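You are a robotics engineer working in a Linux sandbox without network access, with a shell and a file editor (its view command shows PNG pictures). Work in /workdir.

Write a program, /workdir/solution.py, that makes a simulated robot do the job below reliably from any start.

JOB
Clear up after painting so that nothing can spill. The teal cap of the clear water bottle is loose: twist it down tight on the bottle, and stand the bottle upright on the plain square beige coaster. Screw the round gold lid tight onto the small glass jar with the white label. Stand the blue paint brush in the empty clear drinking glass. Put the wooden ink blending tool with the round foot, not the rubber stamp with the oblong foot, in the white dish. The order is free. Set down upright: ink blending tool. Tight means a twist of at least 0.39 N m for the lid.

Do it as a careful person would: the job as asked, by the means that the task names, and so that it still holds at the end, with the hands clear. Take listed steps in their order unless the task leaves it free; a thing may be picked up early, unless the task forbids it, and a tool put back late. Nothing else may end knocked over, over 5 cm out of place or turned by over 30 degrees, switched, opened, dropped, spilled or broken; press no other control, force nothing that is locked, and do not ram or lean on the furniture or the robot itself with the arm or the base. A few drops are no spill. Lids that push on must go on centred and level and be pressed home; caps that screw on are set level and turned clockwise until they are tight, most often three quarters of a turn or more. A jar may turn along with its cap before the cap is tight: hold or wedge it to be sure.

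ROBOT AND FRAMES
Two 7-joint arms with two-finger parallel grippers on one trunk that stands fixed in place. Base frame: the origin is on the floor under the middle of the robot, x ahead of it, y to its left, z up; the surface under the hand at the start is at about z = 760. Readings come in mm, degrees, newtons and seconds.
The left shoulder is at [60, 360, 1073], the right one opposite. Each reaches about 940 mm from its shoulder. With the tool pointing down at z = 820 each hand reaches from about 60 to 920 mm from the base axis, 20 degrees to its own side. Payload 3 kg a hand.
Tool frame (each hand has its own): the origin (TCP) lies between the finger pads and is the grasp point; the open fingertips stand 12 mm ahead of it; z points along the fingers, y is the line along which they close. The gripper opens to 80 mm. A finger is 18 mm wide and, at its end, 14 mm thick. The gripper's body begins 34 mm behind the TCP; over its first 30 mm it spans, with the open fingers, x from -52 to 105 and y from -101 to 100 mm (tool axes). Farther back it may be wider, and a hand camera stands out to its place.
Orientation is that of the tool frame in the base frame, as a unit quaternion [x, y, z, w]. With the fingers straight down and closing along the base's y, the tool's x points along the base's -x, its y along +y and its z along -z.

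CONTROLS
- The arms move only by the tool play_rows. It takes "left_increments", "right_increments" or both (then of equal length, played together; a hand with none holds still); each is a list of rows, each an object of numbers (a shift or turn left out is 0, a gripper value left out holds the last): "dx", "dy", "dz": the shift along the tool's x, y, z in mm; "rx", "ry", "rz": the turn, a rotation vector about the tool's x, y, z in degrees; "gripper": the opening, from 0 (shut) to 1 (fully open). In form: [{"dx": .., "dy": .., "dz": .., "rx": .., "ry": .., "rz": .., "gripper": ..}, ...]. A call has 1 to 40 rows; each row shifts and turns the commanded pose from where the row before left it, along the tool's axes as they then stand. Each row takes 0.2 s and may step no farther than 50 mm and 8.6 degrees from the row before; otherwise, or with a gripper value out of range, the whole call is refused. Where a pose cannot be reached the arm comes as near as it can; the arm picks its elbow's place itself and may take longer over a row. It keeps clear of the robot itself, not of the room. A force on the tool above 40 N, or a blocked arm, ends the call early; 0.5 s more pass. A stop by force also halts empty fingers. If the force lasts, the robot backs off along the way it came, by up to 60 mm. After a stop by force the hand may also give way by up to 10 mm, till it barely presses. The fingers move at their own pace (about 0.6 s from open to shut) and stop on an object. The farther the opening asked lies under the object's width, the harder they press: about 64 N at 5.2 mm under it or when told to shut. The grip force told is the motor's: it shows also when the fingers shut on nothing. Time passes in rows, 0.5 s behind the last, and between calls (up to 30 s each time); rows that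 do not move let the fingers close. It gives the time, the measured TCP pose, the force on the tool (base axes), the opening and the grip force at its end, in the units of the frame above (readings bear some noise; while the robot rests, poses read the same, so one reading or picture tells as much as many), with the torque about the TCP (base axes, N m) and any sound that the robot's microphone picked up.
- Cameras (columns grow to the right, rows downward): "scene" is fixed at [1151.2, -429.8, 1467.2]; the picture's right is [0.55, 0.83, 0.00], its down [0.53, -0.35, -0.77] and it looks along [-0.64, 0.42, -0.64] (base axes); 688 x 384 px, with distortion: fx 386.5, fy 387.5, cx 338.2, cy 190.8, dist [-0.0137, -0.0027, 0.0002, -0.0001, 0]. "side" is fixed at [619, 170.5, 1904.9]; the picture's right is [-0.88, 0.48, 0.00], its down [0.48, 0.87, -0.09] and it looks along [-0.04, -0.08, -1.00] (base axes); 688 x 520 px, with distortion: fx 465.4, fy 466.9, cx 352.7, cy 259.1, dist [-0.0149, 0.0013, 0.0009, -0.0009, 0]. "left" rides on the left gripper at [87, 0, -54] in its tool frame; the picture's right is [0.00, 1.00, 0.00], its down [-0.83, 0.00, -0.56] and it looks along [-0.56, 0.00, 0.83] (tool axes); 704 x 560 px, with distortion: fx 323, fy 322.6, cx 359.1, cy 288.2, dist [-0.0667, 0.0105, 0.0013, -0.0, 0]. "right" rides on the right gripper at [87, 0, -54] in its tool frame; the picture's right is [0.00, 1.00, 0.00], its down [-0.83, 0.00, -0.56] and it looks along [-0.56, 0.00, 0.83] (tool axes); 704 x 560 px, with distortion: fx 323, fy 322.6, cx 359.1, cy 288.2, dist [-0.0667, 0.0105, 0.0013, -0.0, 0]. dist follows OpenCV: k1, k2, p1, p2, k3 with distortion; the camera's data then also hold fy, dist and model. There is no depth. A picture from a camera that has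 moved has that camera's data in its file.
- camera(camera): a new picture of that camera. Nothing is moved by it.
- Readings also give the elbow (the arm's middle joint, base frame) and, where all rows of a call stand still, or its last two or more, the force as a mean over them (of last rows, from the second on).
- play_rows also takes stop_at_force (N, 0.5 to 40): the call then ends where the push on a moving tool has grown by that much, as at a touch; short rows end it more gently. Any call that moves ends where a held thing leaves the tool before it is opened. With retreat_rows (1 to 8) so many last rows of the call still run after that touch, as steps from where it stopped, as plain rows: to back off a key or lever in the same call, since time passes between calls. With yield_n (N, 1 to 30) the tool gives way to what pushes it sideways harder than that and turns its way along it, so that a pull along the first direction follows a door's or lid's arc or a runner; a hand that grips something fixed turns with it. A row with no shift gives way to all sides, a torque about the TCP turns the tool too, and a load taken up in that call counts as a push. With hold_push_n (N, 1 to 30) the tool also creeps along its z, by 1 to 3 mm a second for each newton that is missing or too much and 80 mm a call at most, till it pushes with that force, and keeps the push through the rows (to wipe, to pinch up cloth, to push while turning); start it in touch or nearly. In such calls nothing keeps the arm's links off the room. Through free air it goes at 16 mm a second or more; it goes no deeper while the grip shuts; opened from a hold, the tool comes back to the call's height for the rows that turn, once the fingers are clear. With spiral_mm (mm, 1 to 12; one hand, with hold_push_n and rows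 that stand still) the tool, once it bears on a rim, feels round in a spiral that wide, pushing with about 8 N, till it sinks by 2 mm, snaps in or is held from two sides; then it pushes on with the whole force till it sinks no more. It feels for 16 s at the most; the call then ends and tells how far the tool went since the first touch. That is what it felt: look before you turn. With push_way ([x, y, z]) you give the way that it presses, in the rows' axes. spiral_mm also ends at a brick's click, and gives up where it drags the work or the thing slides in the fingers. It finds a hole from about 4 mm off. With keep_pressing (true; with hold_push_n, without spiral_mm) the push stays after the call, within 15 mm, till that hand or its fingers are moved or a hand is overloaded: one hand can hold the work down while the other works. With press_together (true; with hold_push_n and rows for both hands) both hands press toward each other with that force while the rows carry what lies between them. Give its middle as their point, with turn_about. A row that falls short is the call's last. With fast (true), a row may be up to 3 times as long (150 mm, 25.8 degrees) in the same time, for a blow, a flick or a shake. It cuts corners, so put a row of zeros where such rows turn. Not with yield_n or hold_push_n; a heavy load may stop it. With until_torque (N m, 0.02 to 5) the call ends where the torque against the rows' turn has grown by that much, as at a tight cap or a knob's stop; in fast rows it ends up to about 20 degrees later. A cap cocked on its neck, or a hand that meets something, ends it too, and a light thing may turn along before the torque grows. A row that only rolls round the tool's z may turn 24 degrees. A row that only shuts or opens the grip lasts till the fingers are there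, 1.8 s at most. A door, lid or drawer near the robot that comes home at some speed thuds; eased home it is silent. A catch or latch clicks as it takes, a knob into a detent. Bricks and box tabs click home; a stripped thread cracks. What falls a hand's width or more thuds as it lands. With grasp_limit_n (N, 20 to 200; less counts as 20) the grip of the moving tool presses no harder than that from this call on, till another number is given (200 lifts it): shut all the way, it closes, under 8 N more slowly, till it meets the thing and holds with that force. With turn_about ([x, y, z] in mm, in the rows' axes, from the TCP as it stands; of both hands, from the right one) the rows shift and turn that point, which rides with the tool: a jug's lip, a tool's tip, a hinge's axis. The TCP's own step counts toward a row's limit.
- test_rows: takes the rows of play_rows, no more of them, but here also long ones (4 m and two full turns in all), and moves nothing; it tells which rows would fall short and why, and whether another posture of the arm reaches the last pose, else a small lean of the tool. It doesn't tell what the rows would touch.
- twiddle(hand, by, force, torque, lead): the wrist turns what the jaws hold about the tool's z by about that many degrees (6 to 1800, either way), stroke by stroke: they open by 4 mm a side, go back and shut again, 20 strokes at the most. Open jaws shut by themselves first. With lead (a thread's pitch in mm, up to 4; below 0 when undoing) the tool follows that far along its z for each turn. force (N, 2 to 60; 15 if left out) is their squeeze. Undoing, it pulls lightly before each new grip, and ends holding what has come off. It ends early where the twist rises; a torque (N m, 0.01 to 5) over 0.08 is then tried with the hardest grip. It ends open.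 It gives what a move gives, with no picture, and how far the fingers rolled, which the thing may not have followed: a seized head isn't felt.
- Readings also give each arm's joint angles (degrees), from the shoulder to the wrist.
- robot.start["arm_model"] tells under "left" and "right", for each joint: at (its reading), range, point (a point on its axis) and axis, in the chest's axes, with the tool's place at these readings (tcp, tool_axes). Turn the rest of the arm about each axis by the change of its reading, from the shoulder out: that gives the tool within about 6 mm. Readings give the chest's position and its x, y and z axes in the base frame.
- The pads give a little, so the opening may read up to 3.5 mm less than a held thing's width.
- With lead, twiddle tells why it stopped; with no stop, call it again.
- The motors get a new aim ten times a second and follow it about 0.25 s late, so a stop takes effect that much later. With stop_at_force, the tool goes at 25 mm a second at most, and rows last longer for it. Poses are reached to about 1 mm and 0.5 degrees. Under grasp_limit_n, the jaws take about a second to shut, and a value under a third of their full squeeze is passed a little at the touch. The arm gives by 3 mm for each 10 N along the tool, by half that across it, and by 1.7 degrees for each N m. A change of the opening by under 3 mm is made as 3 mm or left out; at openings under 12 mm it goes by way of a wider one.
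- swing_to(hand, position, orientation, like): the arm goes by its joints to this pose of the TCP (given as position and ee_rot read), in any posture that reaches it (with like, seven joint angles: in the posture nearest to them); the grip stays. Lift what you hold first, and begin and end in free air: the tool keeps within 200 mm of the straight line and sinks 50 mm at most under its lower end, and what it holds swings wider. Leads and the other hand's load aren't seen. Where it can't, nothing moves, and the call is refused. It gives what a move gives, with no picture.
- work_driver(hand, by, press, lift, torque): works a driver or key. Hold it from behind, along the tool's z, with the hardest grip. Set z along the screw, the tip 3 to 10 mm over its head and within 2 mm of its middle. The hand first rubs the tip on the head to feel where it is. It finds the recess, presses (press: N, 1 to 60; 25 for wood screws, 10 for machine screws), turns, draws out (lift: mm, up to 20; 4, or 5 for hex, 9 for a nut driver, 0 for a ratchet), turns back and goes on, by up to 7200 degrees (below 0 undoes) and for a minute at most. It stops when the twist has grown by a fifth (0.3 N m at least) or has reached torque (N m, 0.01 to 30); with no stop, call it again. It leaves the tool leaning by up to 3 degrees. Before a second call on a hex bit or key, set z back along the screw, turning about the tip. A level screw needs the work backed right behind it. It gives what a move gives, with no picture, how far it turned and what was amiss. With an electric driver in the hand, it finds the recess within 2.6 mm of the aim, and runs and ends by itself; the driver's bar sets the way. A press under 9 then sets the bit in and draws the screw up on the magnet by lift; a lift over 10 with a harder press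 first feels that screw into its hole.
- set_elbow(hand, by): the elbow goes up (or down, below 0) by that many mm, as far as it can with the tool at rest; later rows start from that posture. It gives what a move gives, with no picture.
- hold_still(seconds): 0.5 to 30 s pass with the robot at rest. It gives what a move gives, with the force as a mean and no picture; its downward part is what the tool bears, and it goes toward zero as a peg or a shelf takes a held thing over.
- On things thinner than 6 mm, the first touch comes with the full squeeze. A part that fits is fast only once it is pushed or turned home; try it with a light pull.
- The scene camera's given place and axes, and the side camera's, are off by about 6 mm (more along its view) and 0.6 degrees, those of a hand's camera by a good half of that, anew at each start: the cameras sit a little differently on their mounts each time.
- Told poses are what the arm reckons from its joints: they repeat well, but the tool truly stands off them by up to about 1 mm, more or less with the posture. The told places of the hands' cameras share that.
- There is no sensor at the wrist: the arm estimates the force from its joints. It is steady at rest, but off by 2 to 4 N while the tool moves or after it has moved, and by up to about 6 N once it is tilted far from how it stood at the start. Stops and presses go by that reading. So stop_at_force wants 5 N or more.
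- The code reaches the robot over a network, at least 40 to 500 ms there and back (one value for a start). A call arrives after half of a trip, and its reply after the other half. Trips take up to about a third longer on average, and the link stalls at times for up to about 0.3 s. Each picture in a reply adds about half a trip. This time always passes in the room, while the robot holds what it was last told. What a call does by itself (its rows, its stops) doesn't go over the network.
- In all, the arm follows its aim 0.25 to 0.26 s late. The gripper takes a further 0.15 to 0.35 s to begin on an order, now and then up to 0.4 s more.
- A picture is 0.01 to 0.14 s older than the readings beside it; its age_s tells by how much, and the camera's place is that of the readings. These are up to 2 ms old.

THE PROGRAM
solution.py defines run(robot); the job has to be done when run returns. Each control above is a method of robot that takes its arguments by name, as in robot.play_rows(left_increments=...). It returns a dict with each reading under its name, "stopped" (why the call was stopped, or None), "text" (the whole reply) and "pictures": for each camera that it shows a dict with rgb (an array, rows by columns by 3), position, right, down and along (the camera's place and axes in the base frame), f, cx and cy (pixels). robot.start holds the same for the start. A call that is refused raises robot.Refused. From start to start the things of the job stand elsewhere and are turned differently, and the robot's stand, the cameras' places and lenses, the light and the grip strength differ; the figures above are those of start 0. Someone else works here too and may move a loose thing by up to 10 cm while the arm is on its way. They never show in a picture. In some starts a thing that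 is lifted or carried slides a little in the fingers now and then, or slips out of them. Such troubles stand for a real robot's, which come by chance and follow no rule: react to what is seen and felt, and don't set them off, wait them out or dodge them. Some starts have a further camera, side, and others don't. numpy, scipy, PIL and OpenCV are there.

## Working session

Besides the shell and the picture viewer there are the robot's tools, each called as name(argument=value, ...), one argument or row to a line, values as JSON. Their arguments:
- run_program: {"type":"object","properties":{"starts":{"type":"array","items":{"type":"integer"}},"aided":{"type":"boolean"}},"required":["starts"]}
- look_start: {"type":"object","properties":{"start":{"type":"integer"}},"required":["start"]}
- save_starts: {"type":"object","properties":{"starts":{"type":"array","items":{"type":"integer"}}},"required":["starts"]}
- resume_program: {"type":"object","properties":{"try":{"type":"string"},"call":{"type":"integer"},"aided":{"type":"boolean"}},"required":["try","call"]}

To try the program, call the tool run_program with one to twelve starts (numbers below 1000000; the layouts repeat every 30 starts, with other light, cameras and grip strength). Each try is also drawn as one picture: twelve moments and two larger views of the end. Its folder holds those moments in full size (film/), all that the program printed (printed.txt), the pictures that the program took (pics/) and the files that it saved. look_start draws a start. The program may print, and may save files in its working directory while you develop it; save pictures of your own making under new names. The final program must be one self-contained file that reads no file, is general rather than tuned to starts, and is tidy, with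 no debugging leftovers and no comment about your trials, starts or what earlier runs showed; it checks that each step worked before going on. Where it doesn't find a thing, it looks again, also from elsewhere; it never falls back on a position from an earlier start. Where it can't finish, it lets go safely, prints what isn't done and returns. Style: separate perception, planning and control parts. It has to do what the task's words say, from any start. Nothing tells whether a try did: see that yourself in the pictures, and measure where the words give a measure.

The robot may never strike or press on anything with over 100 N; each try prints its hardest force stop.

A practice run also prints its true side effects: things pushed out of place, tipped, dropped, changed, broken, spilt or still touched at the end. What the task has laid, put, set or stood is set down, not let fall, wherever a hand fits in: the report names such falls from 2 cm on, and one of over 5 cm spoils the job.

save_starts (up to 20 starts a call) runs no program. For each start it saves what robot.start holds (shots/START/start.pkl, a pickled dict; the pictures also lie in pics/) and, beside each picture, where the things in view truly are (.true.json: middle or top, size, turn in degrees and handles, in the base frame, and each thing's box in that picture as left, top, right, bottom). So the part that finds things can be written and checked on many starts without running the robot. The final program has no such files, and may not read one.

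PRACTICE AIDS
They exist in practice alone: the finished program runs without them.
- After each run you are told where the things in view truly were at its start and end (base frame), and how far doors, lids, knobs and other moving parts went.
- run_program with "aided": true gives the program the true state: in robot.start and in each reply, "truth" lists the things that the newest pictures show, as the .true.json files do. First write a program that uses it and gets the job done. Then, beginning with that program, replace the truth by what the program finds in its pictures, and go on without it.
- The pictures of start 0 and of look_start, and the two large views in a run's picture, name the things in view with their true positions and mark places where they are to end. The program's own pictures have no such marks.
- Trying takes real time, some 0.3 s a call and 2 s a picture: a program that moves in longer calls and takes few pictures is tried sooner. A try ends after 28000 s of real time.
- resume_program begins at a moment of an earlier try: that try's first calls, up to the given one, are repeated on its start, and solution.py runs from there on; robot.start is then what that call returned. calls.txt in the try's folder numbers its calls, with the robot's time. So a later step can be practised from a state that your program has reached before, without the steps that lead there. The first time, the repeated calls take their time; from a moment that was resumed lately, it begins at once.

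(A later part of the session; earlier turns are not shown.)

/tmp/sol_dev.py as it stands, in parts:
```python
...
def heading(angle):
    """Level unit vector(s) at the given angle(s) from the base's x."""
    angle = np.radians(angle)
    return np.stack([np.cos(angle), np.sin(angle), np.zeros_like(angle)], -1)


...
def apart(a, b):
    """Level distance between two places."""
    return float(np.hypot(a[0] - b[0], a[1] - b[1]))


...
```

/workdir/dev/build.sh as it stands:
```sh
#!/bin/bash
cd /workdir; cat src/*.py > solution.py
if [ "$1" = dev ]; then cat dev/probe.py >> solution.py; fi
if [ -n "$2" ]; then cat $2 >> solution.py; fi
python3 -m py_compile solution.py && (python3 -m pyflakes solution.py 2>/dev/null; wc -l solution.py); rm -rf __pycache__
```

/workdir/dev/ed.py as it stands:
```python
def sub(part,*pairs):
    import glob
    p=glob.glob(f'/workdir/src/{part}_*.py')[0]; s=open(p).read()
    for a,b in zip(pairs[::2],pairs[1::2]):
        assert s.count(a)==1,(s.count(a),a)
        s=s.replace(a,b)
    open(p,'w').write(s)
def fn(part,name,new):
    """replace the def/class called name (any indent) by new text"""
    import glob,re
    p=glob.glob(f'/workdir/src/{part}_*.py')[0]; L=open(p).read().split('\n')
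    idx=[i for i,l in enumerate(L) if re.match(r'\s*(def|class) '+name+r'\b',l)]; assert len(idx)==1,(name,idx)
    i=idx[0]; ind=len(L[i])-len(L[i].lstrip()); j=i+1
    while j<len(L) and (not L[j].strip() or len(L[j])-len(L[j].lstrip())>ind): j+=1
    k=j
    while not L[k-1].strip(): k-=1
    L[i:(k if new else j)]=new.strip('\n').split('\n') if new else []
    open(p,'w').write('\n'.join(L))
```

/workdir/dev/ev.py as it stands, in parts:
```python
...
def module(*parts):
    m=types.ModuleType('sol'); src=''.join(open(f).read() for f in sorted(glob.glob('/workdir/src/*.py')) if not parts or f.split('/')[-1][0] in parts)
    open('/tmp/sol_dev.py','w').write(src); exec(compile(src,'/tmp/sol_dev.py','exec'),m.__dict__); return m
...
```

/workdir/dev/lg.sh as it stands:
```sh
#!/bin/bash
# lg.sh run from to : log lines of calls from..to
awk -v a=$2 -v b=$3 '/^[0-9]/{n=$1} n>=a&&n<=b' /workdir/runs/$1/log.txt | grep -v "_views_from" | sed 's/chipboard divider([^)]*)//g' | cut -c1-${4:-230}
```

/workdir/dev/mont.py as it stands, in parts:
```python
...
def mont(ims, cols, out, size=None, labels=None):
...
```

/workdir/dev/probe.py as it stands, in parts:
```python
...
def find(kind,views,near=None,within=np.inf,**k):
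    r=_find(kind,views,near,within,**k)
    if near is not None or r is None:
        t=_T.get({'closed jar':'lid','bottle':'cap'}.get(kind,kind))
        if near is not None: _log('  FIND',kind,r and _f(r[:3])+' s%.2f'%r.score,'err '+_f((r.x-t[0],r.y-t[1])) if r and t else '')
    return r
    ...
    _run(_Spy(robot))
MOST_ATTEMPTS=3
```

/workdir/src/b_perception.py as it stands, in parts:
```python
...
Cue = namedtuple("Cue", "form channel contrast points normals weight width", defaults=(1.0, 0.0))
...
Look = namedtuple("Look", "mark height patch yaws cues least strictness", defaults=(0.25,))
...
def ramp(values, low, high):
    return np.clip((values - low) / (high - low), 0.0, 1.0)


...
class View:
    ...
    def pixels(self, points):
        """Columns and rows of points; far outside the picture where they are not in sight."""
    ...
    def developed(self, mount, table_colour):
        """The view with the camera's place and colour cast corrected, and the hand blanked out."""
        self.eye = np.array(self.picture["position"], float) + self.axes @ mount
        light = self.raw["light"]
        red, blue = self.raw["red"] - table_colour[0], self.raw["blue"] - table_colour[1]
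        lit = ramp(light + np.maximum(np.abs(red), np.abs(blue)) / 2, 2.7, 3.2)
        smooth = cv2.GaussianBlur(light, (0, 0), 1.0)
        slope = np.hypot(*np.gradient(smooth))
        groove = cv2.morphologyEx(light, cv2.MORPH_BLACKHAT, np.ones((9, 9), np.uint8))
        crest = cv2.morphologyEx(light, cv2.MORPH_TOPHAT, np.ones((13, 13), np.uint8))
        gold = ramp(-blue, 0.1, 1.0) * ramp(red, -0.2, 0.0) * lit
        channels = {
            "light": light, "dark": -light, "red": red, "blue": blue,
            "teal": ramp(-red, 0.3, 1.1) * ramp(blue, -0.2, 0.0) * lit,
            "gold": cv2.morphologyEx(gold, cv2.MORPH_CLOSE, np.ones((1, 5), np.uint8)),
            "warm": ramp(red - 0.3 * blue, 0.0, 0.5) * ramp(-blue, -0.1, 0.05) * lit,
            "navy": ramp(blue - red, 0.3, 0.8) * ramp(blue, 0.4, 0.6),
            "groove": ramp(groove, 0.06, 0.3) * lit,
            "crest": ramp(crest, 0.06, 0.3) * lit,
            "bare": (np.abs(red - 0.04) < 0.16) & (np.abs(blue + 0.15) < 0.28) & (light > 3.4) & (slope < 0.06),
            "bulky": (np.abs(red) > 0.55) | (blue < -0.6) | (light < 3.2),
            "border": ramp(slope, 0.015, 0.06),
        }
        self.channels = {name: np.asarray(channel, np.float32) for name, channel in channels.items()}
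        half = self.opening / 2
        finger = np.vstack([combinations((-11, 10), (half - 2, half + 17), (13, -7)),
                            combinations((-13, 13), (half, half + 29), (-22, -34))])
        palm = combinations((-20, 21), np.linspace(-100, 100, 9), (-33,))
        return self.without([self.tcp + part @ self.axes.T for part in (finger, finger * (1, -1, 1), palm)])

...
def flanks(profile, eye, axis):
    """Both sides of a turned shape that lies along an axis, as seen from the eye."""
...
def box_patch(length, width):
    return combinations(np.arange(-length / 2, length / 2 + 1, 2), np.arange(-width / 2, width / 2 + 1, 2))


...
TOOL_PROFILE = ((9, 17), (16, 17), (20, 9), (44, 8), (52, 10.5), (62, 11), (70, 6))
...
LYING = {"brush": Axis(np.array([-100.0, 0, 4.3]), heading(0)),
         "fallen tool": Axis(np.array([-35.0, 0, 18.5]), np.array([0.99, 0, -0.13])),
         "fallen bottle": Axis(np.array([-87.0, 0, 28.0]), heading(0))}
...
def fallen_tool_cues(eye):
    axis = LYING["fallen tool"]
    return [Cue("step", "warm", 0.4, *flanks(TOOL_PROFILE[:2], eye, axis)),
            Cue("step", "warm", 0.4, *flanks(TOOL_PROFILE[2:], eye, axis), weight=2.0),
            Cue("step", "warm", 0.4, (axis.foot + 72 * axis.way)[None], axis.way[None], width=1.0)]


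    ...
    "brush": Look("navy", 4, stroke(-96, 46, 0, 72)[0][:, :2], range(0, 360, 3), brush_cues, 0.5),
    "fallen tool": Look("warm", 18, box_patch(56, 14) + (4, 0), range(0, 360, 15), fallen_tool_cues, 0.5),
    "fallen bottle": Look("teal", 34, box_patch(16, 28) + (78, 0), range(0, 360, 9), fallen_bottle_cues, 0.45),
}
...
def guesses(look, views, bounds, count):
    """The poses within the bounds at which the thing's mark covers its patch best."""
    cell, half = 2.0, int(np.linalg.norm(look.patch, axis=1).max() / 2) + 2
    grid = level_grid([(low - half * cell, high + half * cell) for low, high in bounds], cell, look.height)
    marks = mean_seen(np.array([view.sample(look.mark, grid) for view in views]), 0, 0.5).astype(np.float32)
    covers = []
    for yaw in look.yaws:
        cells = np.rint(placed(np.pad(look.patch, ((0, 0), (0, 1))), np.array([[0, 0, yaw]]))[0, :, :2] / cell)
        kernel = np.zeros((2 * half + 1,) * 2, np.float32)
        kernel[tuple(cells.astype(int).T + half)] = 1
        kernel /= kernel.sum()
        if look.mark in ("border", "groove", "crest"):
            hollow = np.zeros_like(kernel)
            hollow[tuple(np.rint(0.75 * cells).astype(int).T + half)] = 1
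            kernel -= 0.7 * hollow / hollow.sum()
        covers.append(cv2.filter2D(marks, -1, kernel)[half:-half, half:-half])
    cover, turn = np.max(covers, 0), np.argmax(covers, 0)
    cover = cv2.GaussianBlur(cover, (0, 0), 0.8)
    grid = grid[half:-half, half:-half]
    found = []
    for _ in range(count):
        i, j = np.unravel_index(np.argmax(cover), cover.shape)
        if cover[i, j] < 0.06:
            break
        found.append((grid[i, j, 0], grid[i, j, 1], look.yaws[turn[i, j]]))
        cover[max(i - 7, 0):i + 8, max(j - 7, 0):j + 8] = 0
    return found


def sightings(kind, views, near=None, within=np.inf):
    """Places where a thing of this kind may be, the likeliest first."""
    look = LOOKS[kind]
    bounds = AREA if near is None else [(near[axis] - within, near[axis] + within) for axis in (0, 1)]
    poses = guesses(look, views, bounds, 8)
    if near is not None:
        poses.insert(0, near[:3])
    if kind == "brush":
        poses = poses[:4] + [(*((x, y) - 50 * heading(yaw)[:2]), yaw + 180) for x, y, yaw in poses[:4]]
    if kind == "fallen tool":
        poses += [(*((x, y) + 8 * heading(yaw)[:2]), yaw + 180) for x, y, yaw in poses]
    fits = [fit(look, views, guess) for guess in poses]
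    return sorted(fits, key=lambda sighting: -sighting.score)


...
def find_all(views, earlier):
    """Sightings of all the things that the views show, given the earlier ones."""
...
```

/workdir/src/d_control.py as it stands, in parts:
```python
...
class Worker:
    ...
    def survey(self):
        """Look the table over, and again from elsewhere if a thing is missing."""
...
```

```bash
cd /workdir
tail -1 runs/016_start44/calls.txt; cat > /tmp/t.py <<'E'
import sys; sys.path.insert(0,'/workdir/dev')
from rl import *
import warnings,cv2; warnings.simplefilter('ignore')
S=module('a','b','c')
V,cal=survey(S,'runs/016_start44')
for k in('fallen tool','tool','fallen bottle','bottle','stamp'): print(k,[(*np.round(f[:3]).astype(int).tolist(),round(f.score,2)) for f in S.sightings(k,V)[:4]])
print({k:(*np.round(f[:3]).astype(int).tolist(),round(f.score,2)) for k,f in S.find_all(V,{}).items()})
ims=[]
for c,yaw,L in(((496,-12),None,60),((689,-36),-35,110)):
    for v in sorted(V,key=lambda v:S.apart(v.eye,c))[:5]:
        u,w=v.pixels(np.array([*c,780.])); r=int(L*.8); im=cv2.getRectSubPix(v.picture['rgb'],(2*r,2*r),(float(u),float(w))); ims.append(cv2.resize((255*(im/255)**.7).astype('uint8'),(260,260),interpolation=2))
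mont(ims,5,'/tmp/a.png',(260,260),list(range(10)))
E
python3 /tmp/t.py
```

```text
68 130.5 s swing_to
fallen tool [(795, 8, 123, 0.41), (787, 16, 252, 0.39), (785, 16, 256, 0.39), (785, 16, 257, 0.39)]
tool [(788, 12, 0, 0.54), (787, 13, 0, 0.53), (788, 11, 0, 0.52), (785, 10, 0, 0.45)]
fallen bottle [(833, 209, 195, 0.16), (834, 236, 169, 0.14), (834, 239, 175, 0.13), (846, 185, 177, 0.13)]
bottle [(879, -644, 0, 0.32), (855, -623, 0, 0.23), (860, -616, 0, 0.17), (709, 314, 0, 0.1)]
stamp [(789, 11, 89, 0.53), (790, 11, 111, 0.47), (789, 13, 74, 0.46), (566, -223, 107, 0.31)]
{'brush': (698, -326, 479, 0.85), 'glass': (674, 277, 0, 0.86), 'dish': (503, 383, 157, 0.63), 'coaster': (520, 77, 13, 0.85), 'jar': (694, -157, 0, 0.45), 'lid': (571, -220, 0, 0.88), 'stamp': (789, 11, 89, 0.53)}
```

View /tmp/a.png

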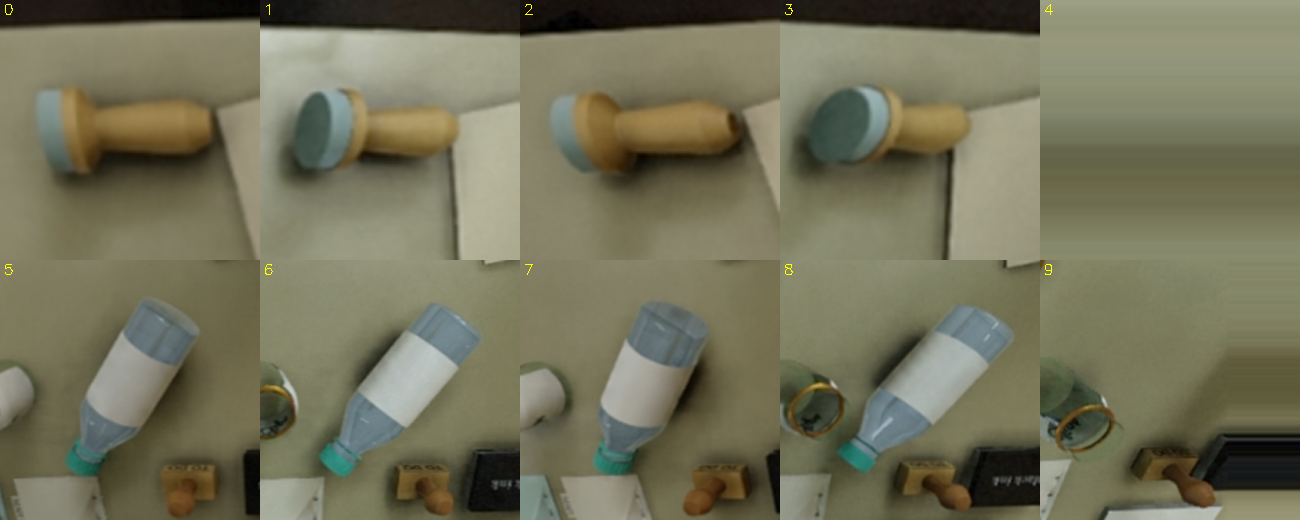

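```bash
cd /workdir; python3 - <<'E'
import sys; sys.path.insert(0,'dev')
from ed import *
sub('b','''    if kind == "brush":
        poses = poses[:4] + [(*((x, y) - 50 * heading(yaw)[:2]), yaw + 180) for x, y, yaw in poses[:4]]
    if kind == "fallen tool":
        poses += [(*((x, y) + 8 * heading(yaw)[:2]), yaw + 180) for x, y, yaw in poses]
''','''    if kind in LYING:
        middle = look.patch[:, 0].mean()
        poses += [(*((x, y) + 2 * middle * heading(yaw)[:2]), yaw + 180) for x, y, yaw in poses]
''',
'.max() / 2) + 2\n','.max() / 2) + 7\n',
'''            kernel -= 0.7 * hollow / hollow.sum()
''','''            kernel -= 0.7 * hollow / hollow.sum()
        elif len(look.yaws) > 1:
            halo = np.abs(ndimage.distance_transform_edt(kernel == 0) - 5) < 1
            kernel -= 0.9 * halo / halo.sum()
''',
'Look("teal", 34, box_patch(16, 28) + (78, 0), range(0, 360, 9), fallen_bottle_cues, 0.45)','Look("pale", 28, box_patch(130, 46) - (20, 0), range(0, 180, 6), fallen_bottle_cues, 0.5, 0.6)',
'box_patch(56, 14) + (4, 0), range(0, 360, 15)','box_patch(56, 16) + (4, 0), range(0, 180, 12)',
'''            "groove": ramp(''','''            "pale": ramp(blue, 0.1, 0.3) * lit,
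            "groove": ramp(''',
'''            Cue("step", "warm", 0.4, *flanks(TOOL_PROFILE[2:], eye, axis), weight=2.0),
''','''            Cue("step", "warm", 0.4, *flanks(TOOL_PROFILE[2:], eye, axis), weight=2.0),
            Cue("step", "blue", 0.2, *flanks(((1, 17), (7, 17)), eye, axis), width=1.0),
''')
E
sed -i '/^ims=/,$d' /tmp/t.py; cat >> /tmp/t.py <<'E'
for r in('015_start38','015_start53','014_start41'):
    V,cal=survey(S,'runs/'+r); t0=time.time()
    print([(k,[round(f.score,2) for f in S.sightings(k,V)[:2]]) for k in('fallen tool','fallen bottle','stamp','brush')],time.time()-t0)
E
python3 /tmp/t.py
```

```text
fallen tool [(495, -13, 90, 0.57), (783, 18, 261, 0.28), (784, 3, 102, 0.27), (557, -206, -7, 0.24)]
tool [(788, 12, 0, 0.54), (787, 13, 0, 0.53), (788, 11, 0, 0.52), (785, 10, 0, 0.45)]
fallen bottle [(693, -39, 325, 0.82), (692, -39, 325, 0.82), (682, -34, 326, 0.55), (655, -13, 145, 0.16)]
bottle [(879, -644, 0, 0.32), (855, -623, 0, 0.23), (860, -616, 0, 0.17), (709, 314, 0, 0.1)]
stamp [(789, 11, 89, 0.53), (566, -223, 107, 0.31), (789, 11, -29, 0.31), (570, -225, 1, 0.3)]
{'brush': (698, -326, 479, 0.85), 'glass': (674, 277, 0, 0.86), 'dish': (503, 383, 157, 0.63), 'coaster': (520, 77, 13, 0.85), 'jar': (694, -157, 0, 0.45), 'lid': (571, -220, 0, 0.88), 'stamp': (789, 11, 89, 0.53), 'fallen tool': (495, -13, 90, 0.57), 'fallen bottle': (693, -39, 325, 0.82)}
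[('fallen tool', [0.3, 0.29]), ('fallen bottle', [0.11, 0.11]), ('stamp', [0.45, 0.29]), ('brush', [0.83, 0.81])] 5.204230308532715
[('fallen tool', [0.3, 0.25]), ('fallen bottle', [0.15, 0.11]), ('stamp', [0.5, 0.34]), ('brush', [0.88, 0.88])] 5.283381462097168
[('fallen tool', [0.27, 0.24]), ('fallen bottle', [0.1, 0.1]), ('stamp', [0.47, 0.32]), ('brush', [0.89, 0.89])] 5.24673056602478
```

```bash
cd /workdir; sed -i 's/fallen_tool_cues, 0.5)/fallen_tool_cues, 0.42)/' src/b_perception.py; sed -i 's/^MOST_ATTEMPTS=3/MOST_ATTEMPTS=4; MOST_STEPS=14/; s/        if near is not None: _log/        if near is not None and within!=15: _log/' dev/probe.py; dev/build.sh dev
cat > dev/lc.sh <<'E'
#!/bin/bash
# compact log: lc.sh run from to [width]
/workdir/dev/lg.sh $1 $2 $3 600 | grep -v SURVEY | sed -E 's/^([0-9]+) [0-9]+s /\1 /; s/ Tz[^ ]*//g; s/; the commanded.*//; s/\(the readings[^)]*\)//; s/ J[-0-9 ]* / /g; s/out of reach, approached as far as the arm can//' | cut -c1-${4:-170}
E
chmod +x dev/lc.sh
```

```text
1714 solution.py
```

resume_program(
  try="016_start44",
  call=68,
  aided=true,
)

```text
start 44: the program ran to its end; ended at 921 s after 317 calls; force stops 0; side effects: none; picture: runs/017_start44/film.png
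truly, at the start (base frame, mm): water bottle middle [625.0, 56.0, 844.0], turned 9.0 degrees; chipboard blank middle [521.0, 78.0, 762.0], turned 103.0 degrees; clip jar middle [692.0, -159.0, 804.0], turned 115.0 degrees; paint brush middle [696.0, -327.0, 764.0], turned -61.0 degrees; water jar top [675.0, 278.0, 769.0], turned 139.0 degrees; ink blending tool middle [500.0, -270.0, 795.0], turned 100.0 degrees; sponge dish middle [505.0, 385.0, 776.0], turned 157.0 degrees; lid middle [625.0, 56.0, 926.0], turned 9.0 degrees; brush water glass middle [675.0, 278.0, 810.0], turned 139.0 degrees; lid middle [570.0, -220.0, 767.0], turned -90.0 degrees; ink pad lid middle [790.0, 220.0, 776.0], turned -90.0 degrees; ink pad middle [790.0, 220.0, 768.0], turned -90.0 degrees; sponge middle [745.0, 395.0, 776.0]; ink pad lid middle [790.0, 110.0, 776.0], turned -90.0 degrees; ink pad middle [790.0, 110.0, 768.0], turned -90.0 degrees; rubber stamp middle [790.0, 10.0, 792.0], turned -90.0 degrees
truly, at the end (base frame, mm): water bottle middle [522.0, 81.0, 848.0], turned 80.0 degrees; chipboard blank middle [521.0, 78.0, 762.0], turned 103.0 degrees; clip jar middle [694.0, -156.0, 804.0], turned 100.0 degrees; paint brush middle [682.0, 254.0, 856.0], turned 109.0 degrees; water jar top [675.0, 278.0, 769.0], turned 139.0 degrees; ink blending tool middle [504.0, 385.0, 799.0], turned 70.0 degrees; sponge dish middle [505.0, 385.0, 776.0], turned 157.0 degrees; lid middle [522.0, 81.0, 927.0], turned 170.0 degrees; lid middle [694.0, -156.0, 844.0], turned 121.0 degrees; sponge middle [745.0, 395.0, 776.0]; brush water glass middle [675.0, 278.0, 810.0], turned 139.0 degrees; rubber stamp middle [790.0, 10.0, 792.0], turned -90.0 degrees; label print button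 middle [862.0, 490.0, 822.0], slid to -0.0 (shut 0.0, open 2.0); ink pad lid middle [790.0, 110.0, 776.0], turned -90.0 degrees; ink pad middle [790.0, 110.0, 768.0], turned -90.0 degrees; spray bottle trigger middle [1025.0, 527.0, 985.0], turned to -0.0 degrees (shut 0.0, open 20.0)
truly, parts that move: label print button slides from 0 (shut) to 2 (open) mm: -0 at the start, -0 to -0 on the way, -0 at the end; spray bottle trigger turns from 0 (shut) to 20 (open) degrees: -0 at the start, -0 to -0 on the way, -0 at the end; top desk drawer slides from 0 (shut) to 400 (open) mm: 0 at the start, 0 to 0 on the way, 0 at the end; stapler arm turns from 0 (shut) to 9 (open) degrees: -0 at the start, -0 to -0 on the way, -0 at the end; hutch drawer slides from 0 (shut) to 164 (open) mm: 0 at the start, 0 to 0 on the way, 0 at the end
Looking again, because the tool had to be stood up.
Looking again, because the bottle had to be stood up.
The job is done.
```

```bash
cd /workdir; ls; ls runs | tail -30; cat dev/build.sh; wc -l src/*.py
```

```text
dev
pics
runs
shots
solution.py
src
start0
009_start1
009_start10
010_start1
011_start1
012_start1
013_start31
013_start6
013_start9
014_start32
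014_start34
014_start41
014_start42
014_start43
014_start44
014_start51
014_start59
015_start34
015_start38
015_start42
015_start44
015_start46
015_start47
015_start48
015_start52
015_start53
015_start55
015_start56
015_start57
016_start44
017_start44
#!/bin/bash
cd /workdir; cat src/*.py > solution.py
if [ "$1" = dev ]; then cat dev/probe.py >> solution.py; fi
if [ -n "$2" ]; then cat $2 >> solution.py; fi
python3 -m py_compile solution.py && (python3 -m pyflakes solution.py 2>/dev/null; wc -l solution.py); rm -rf __pycache__
   43 src/a_head.py
  480 src/b_perception.py
  536 src/c_planning.py
  594 src/d_control.py
 1653 total
```

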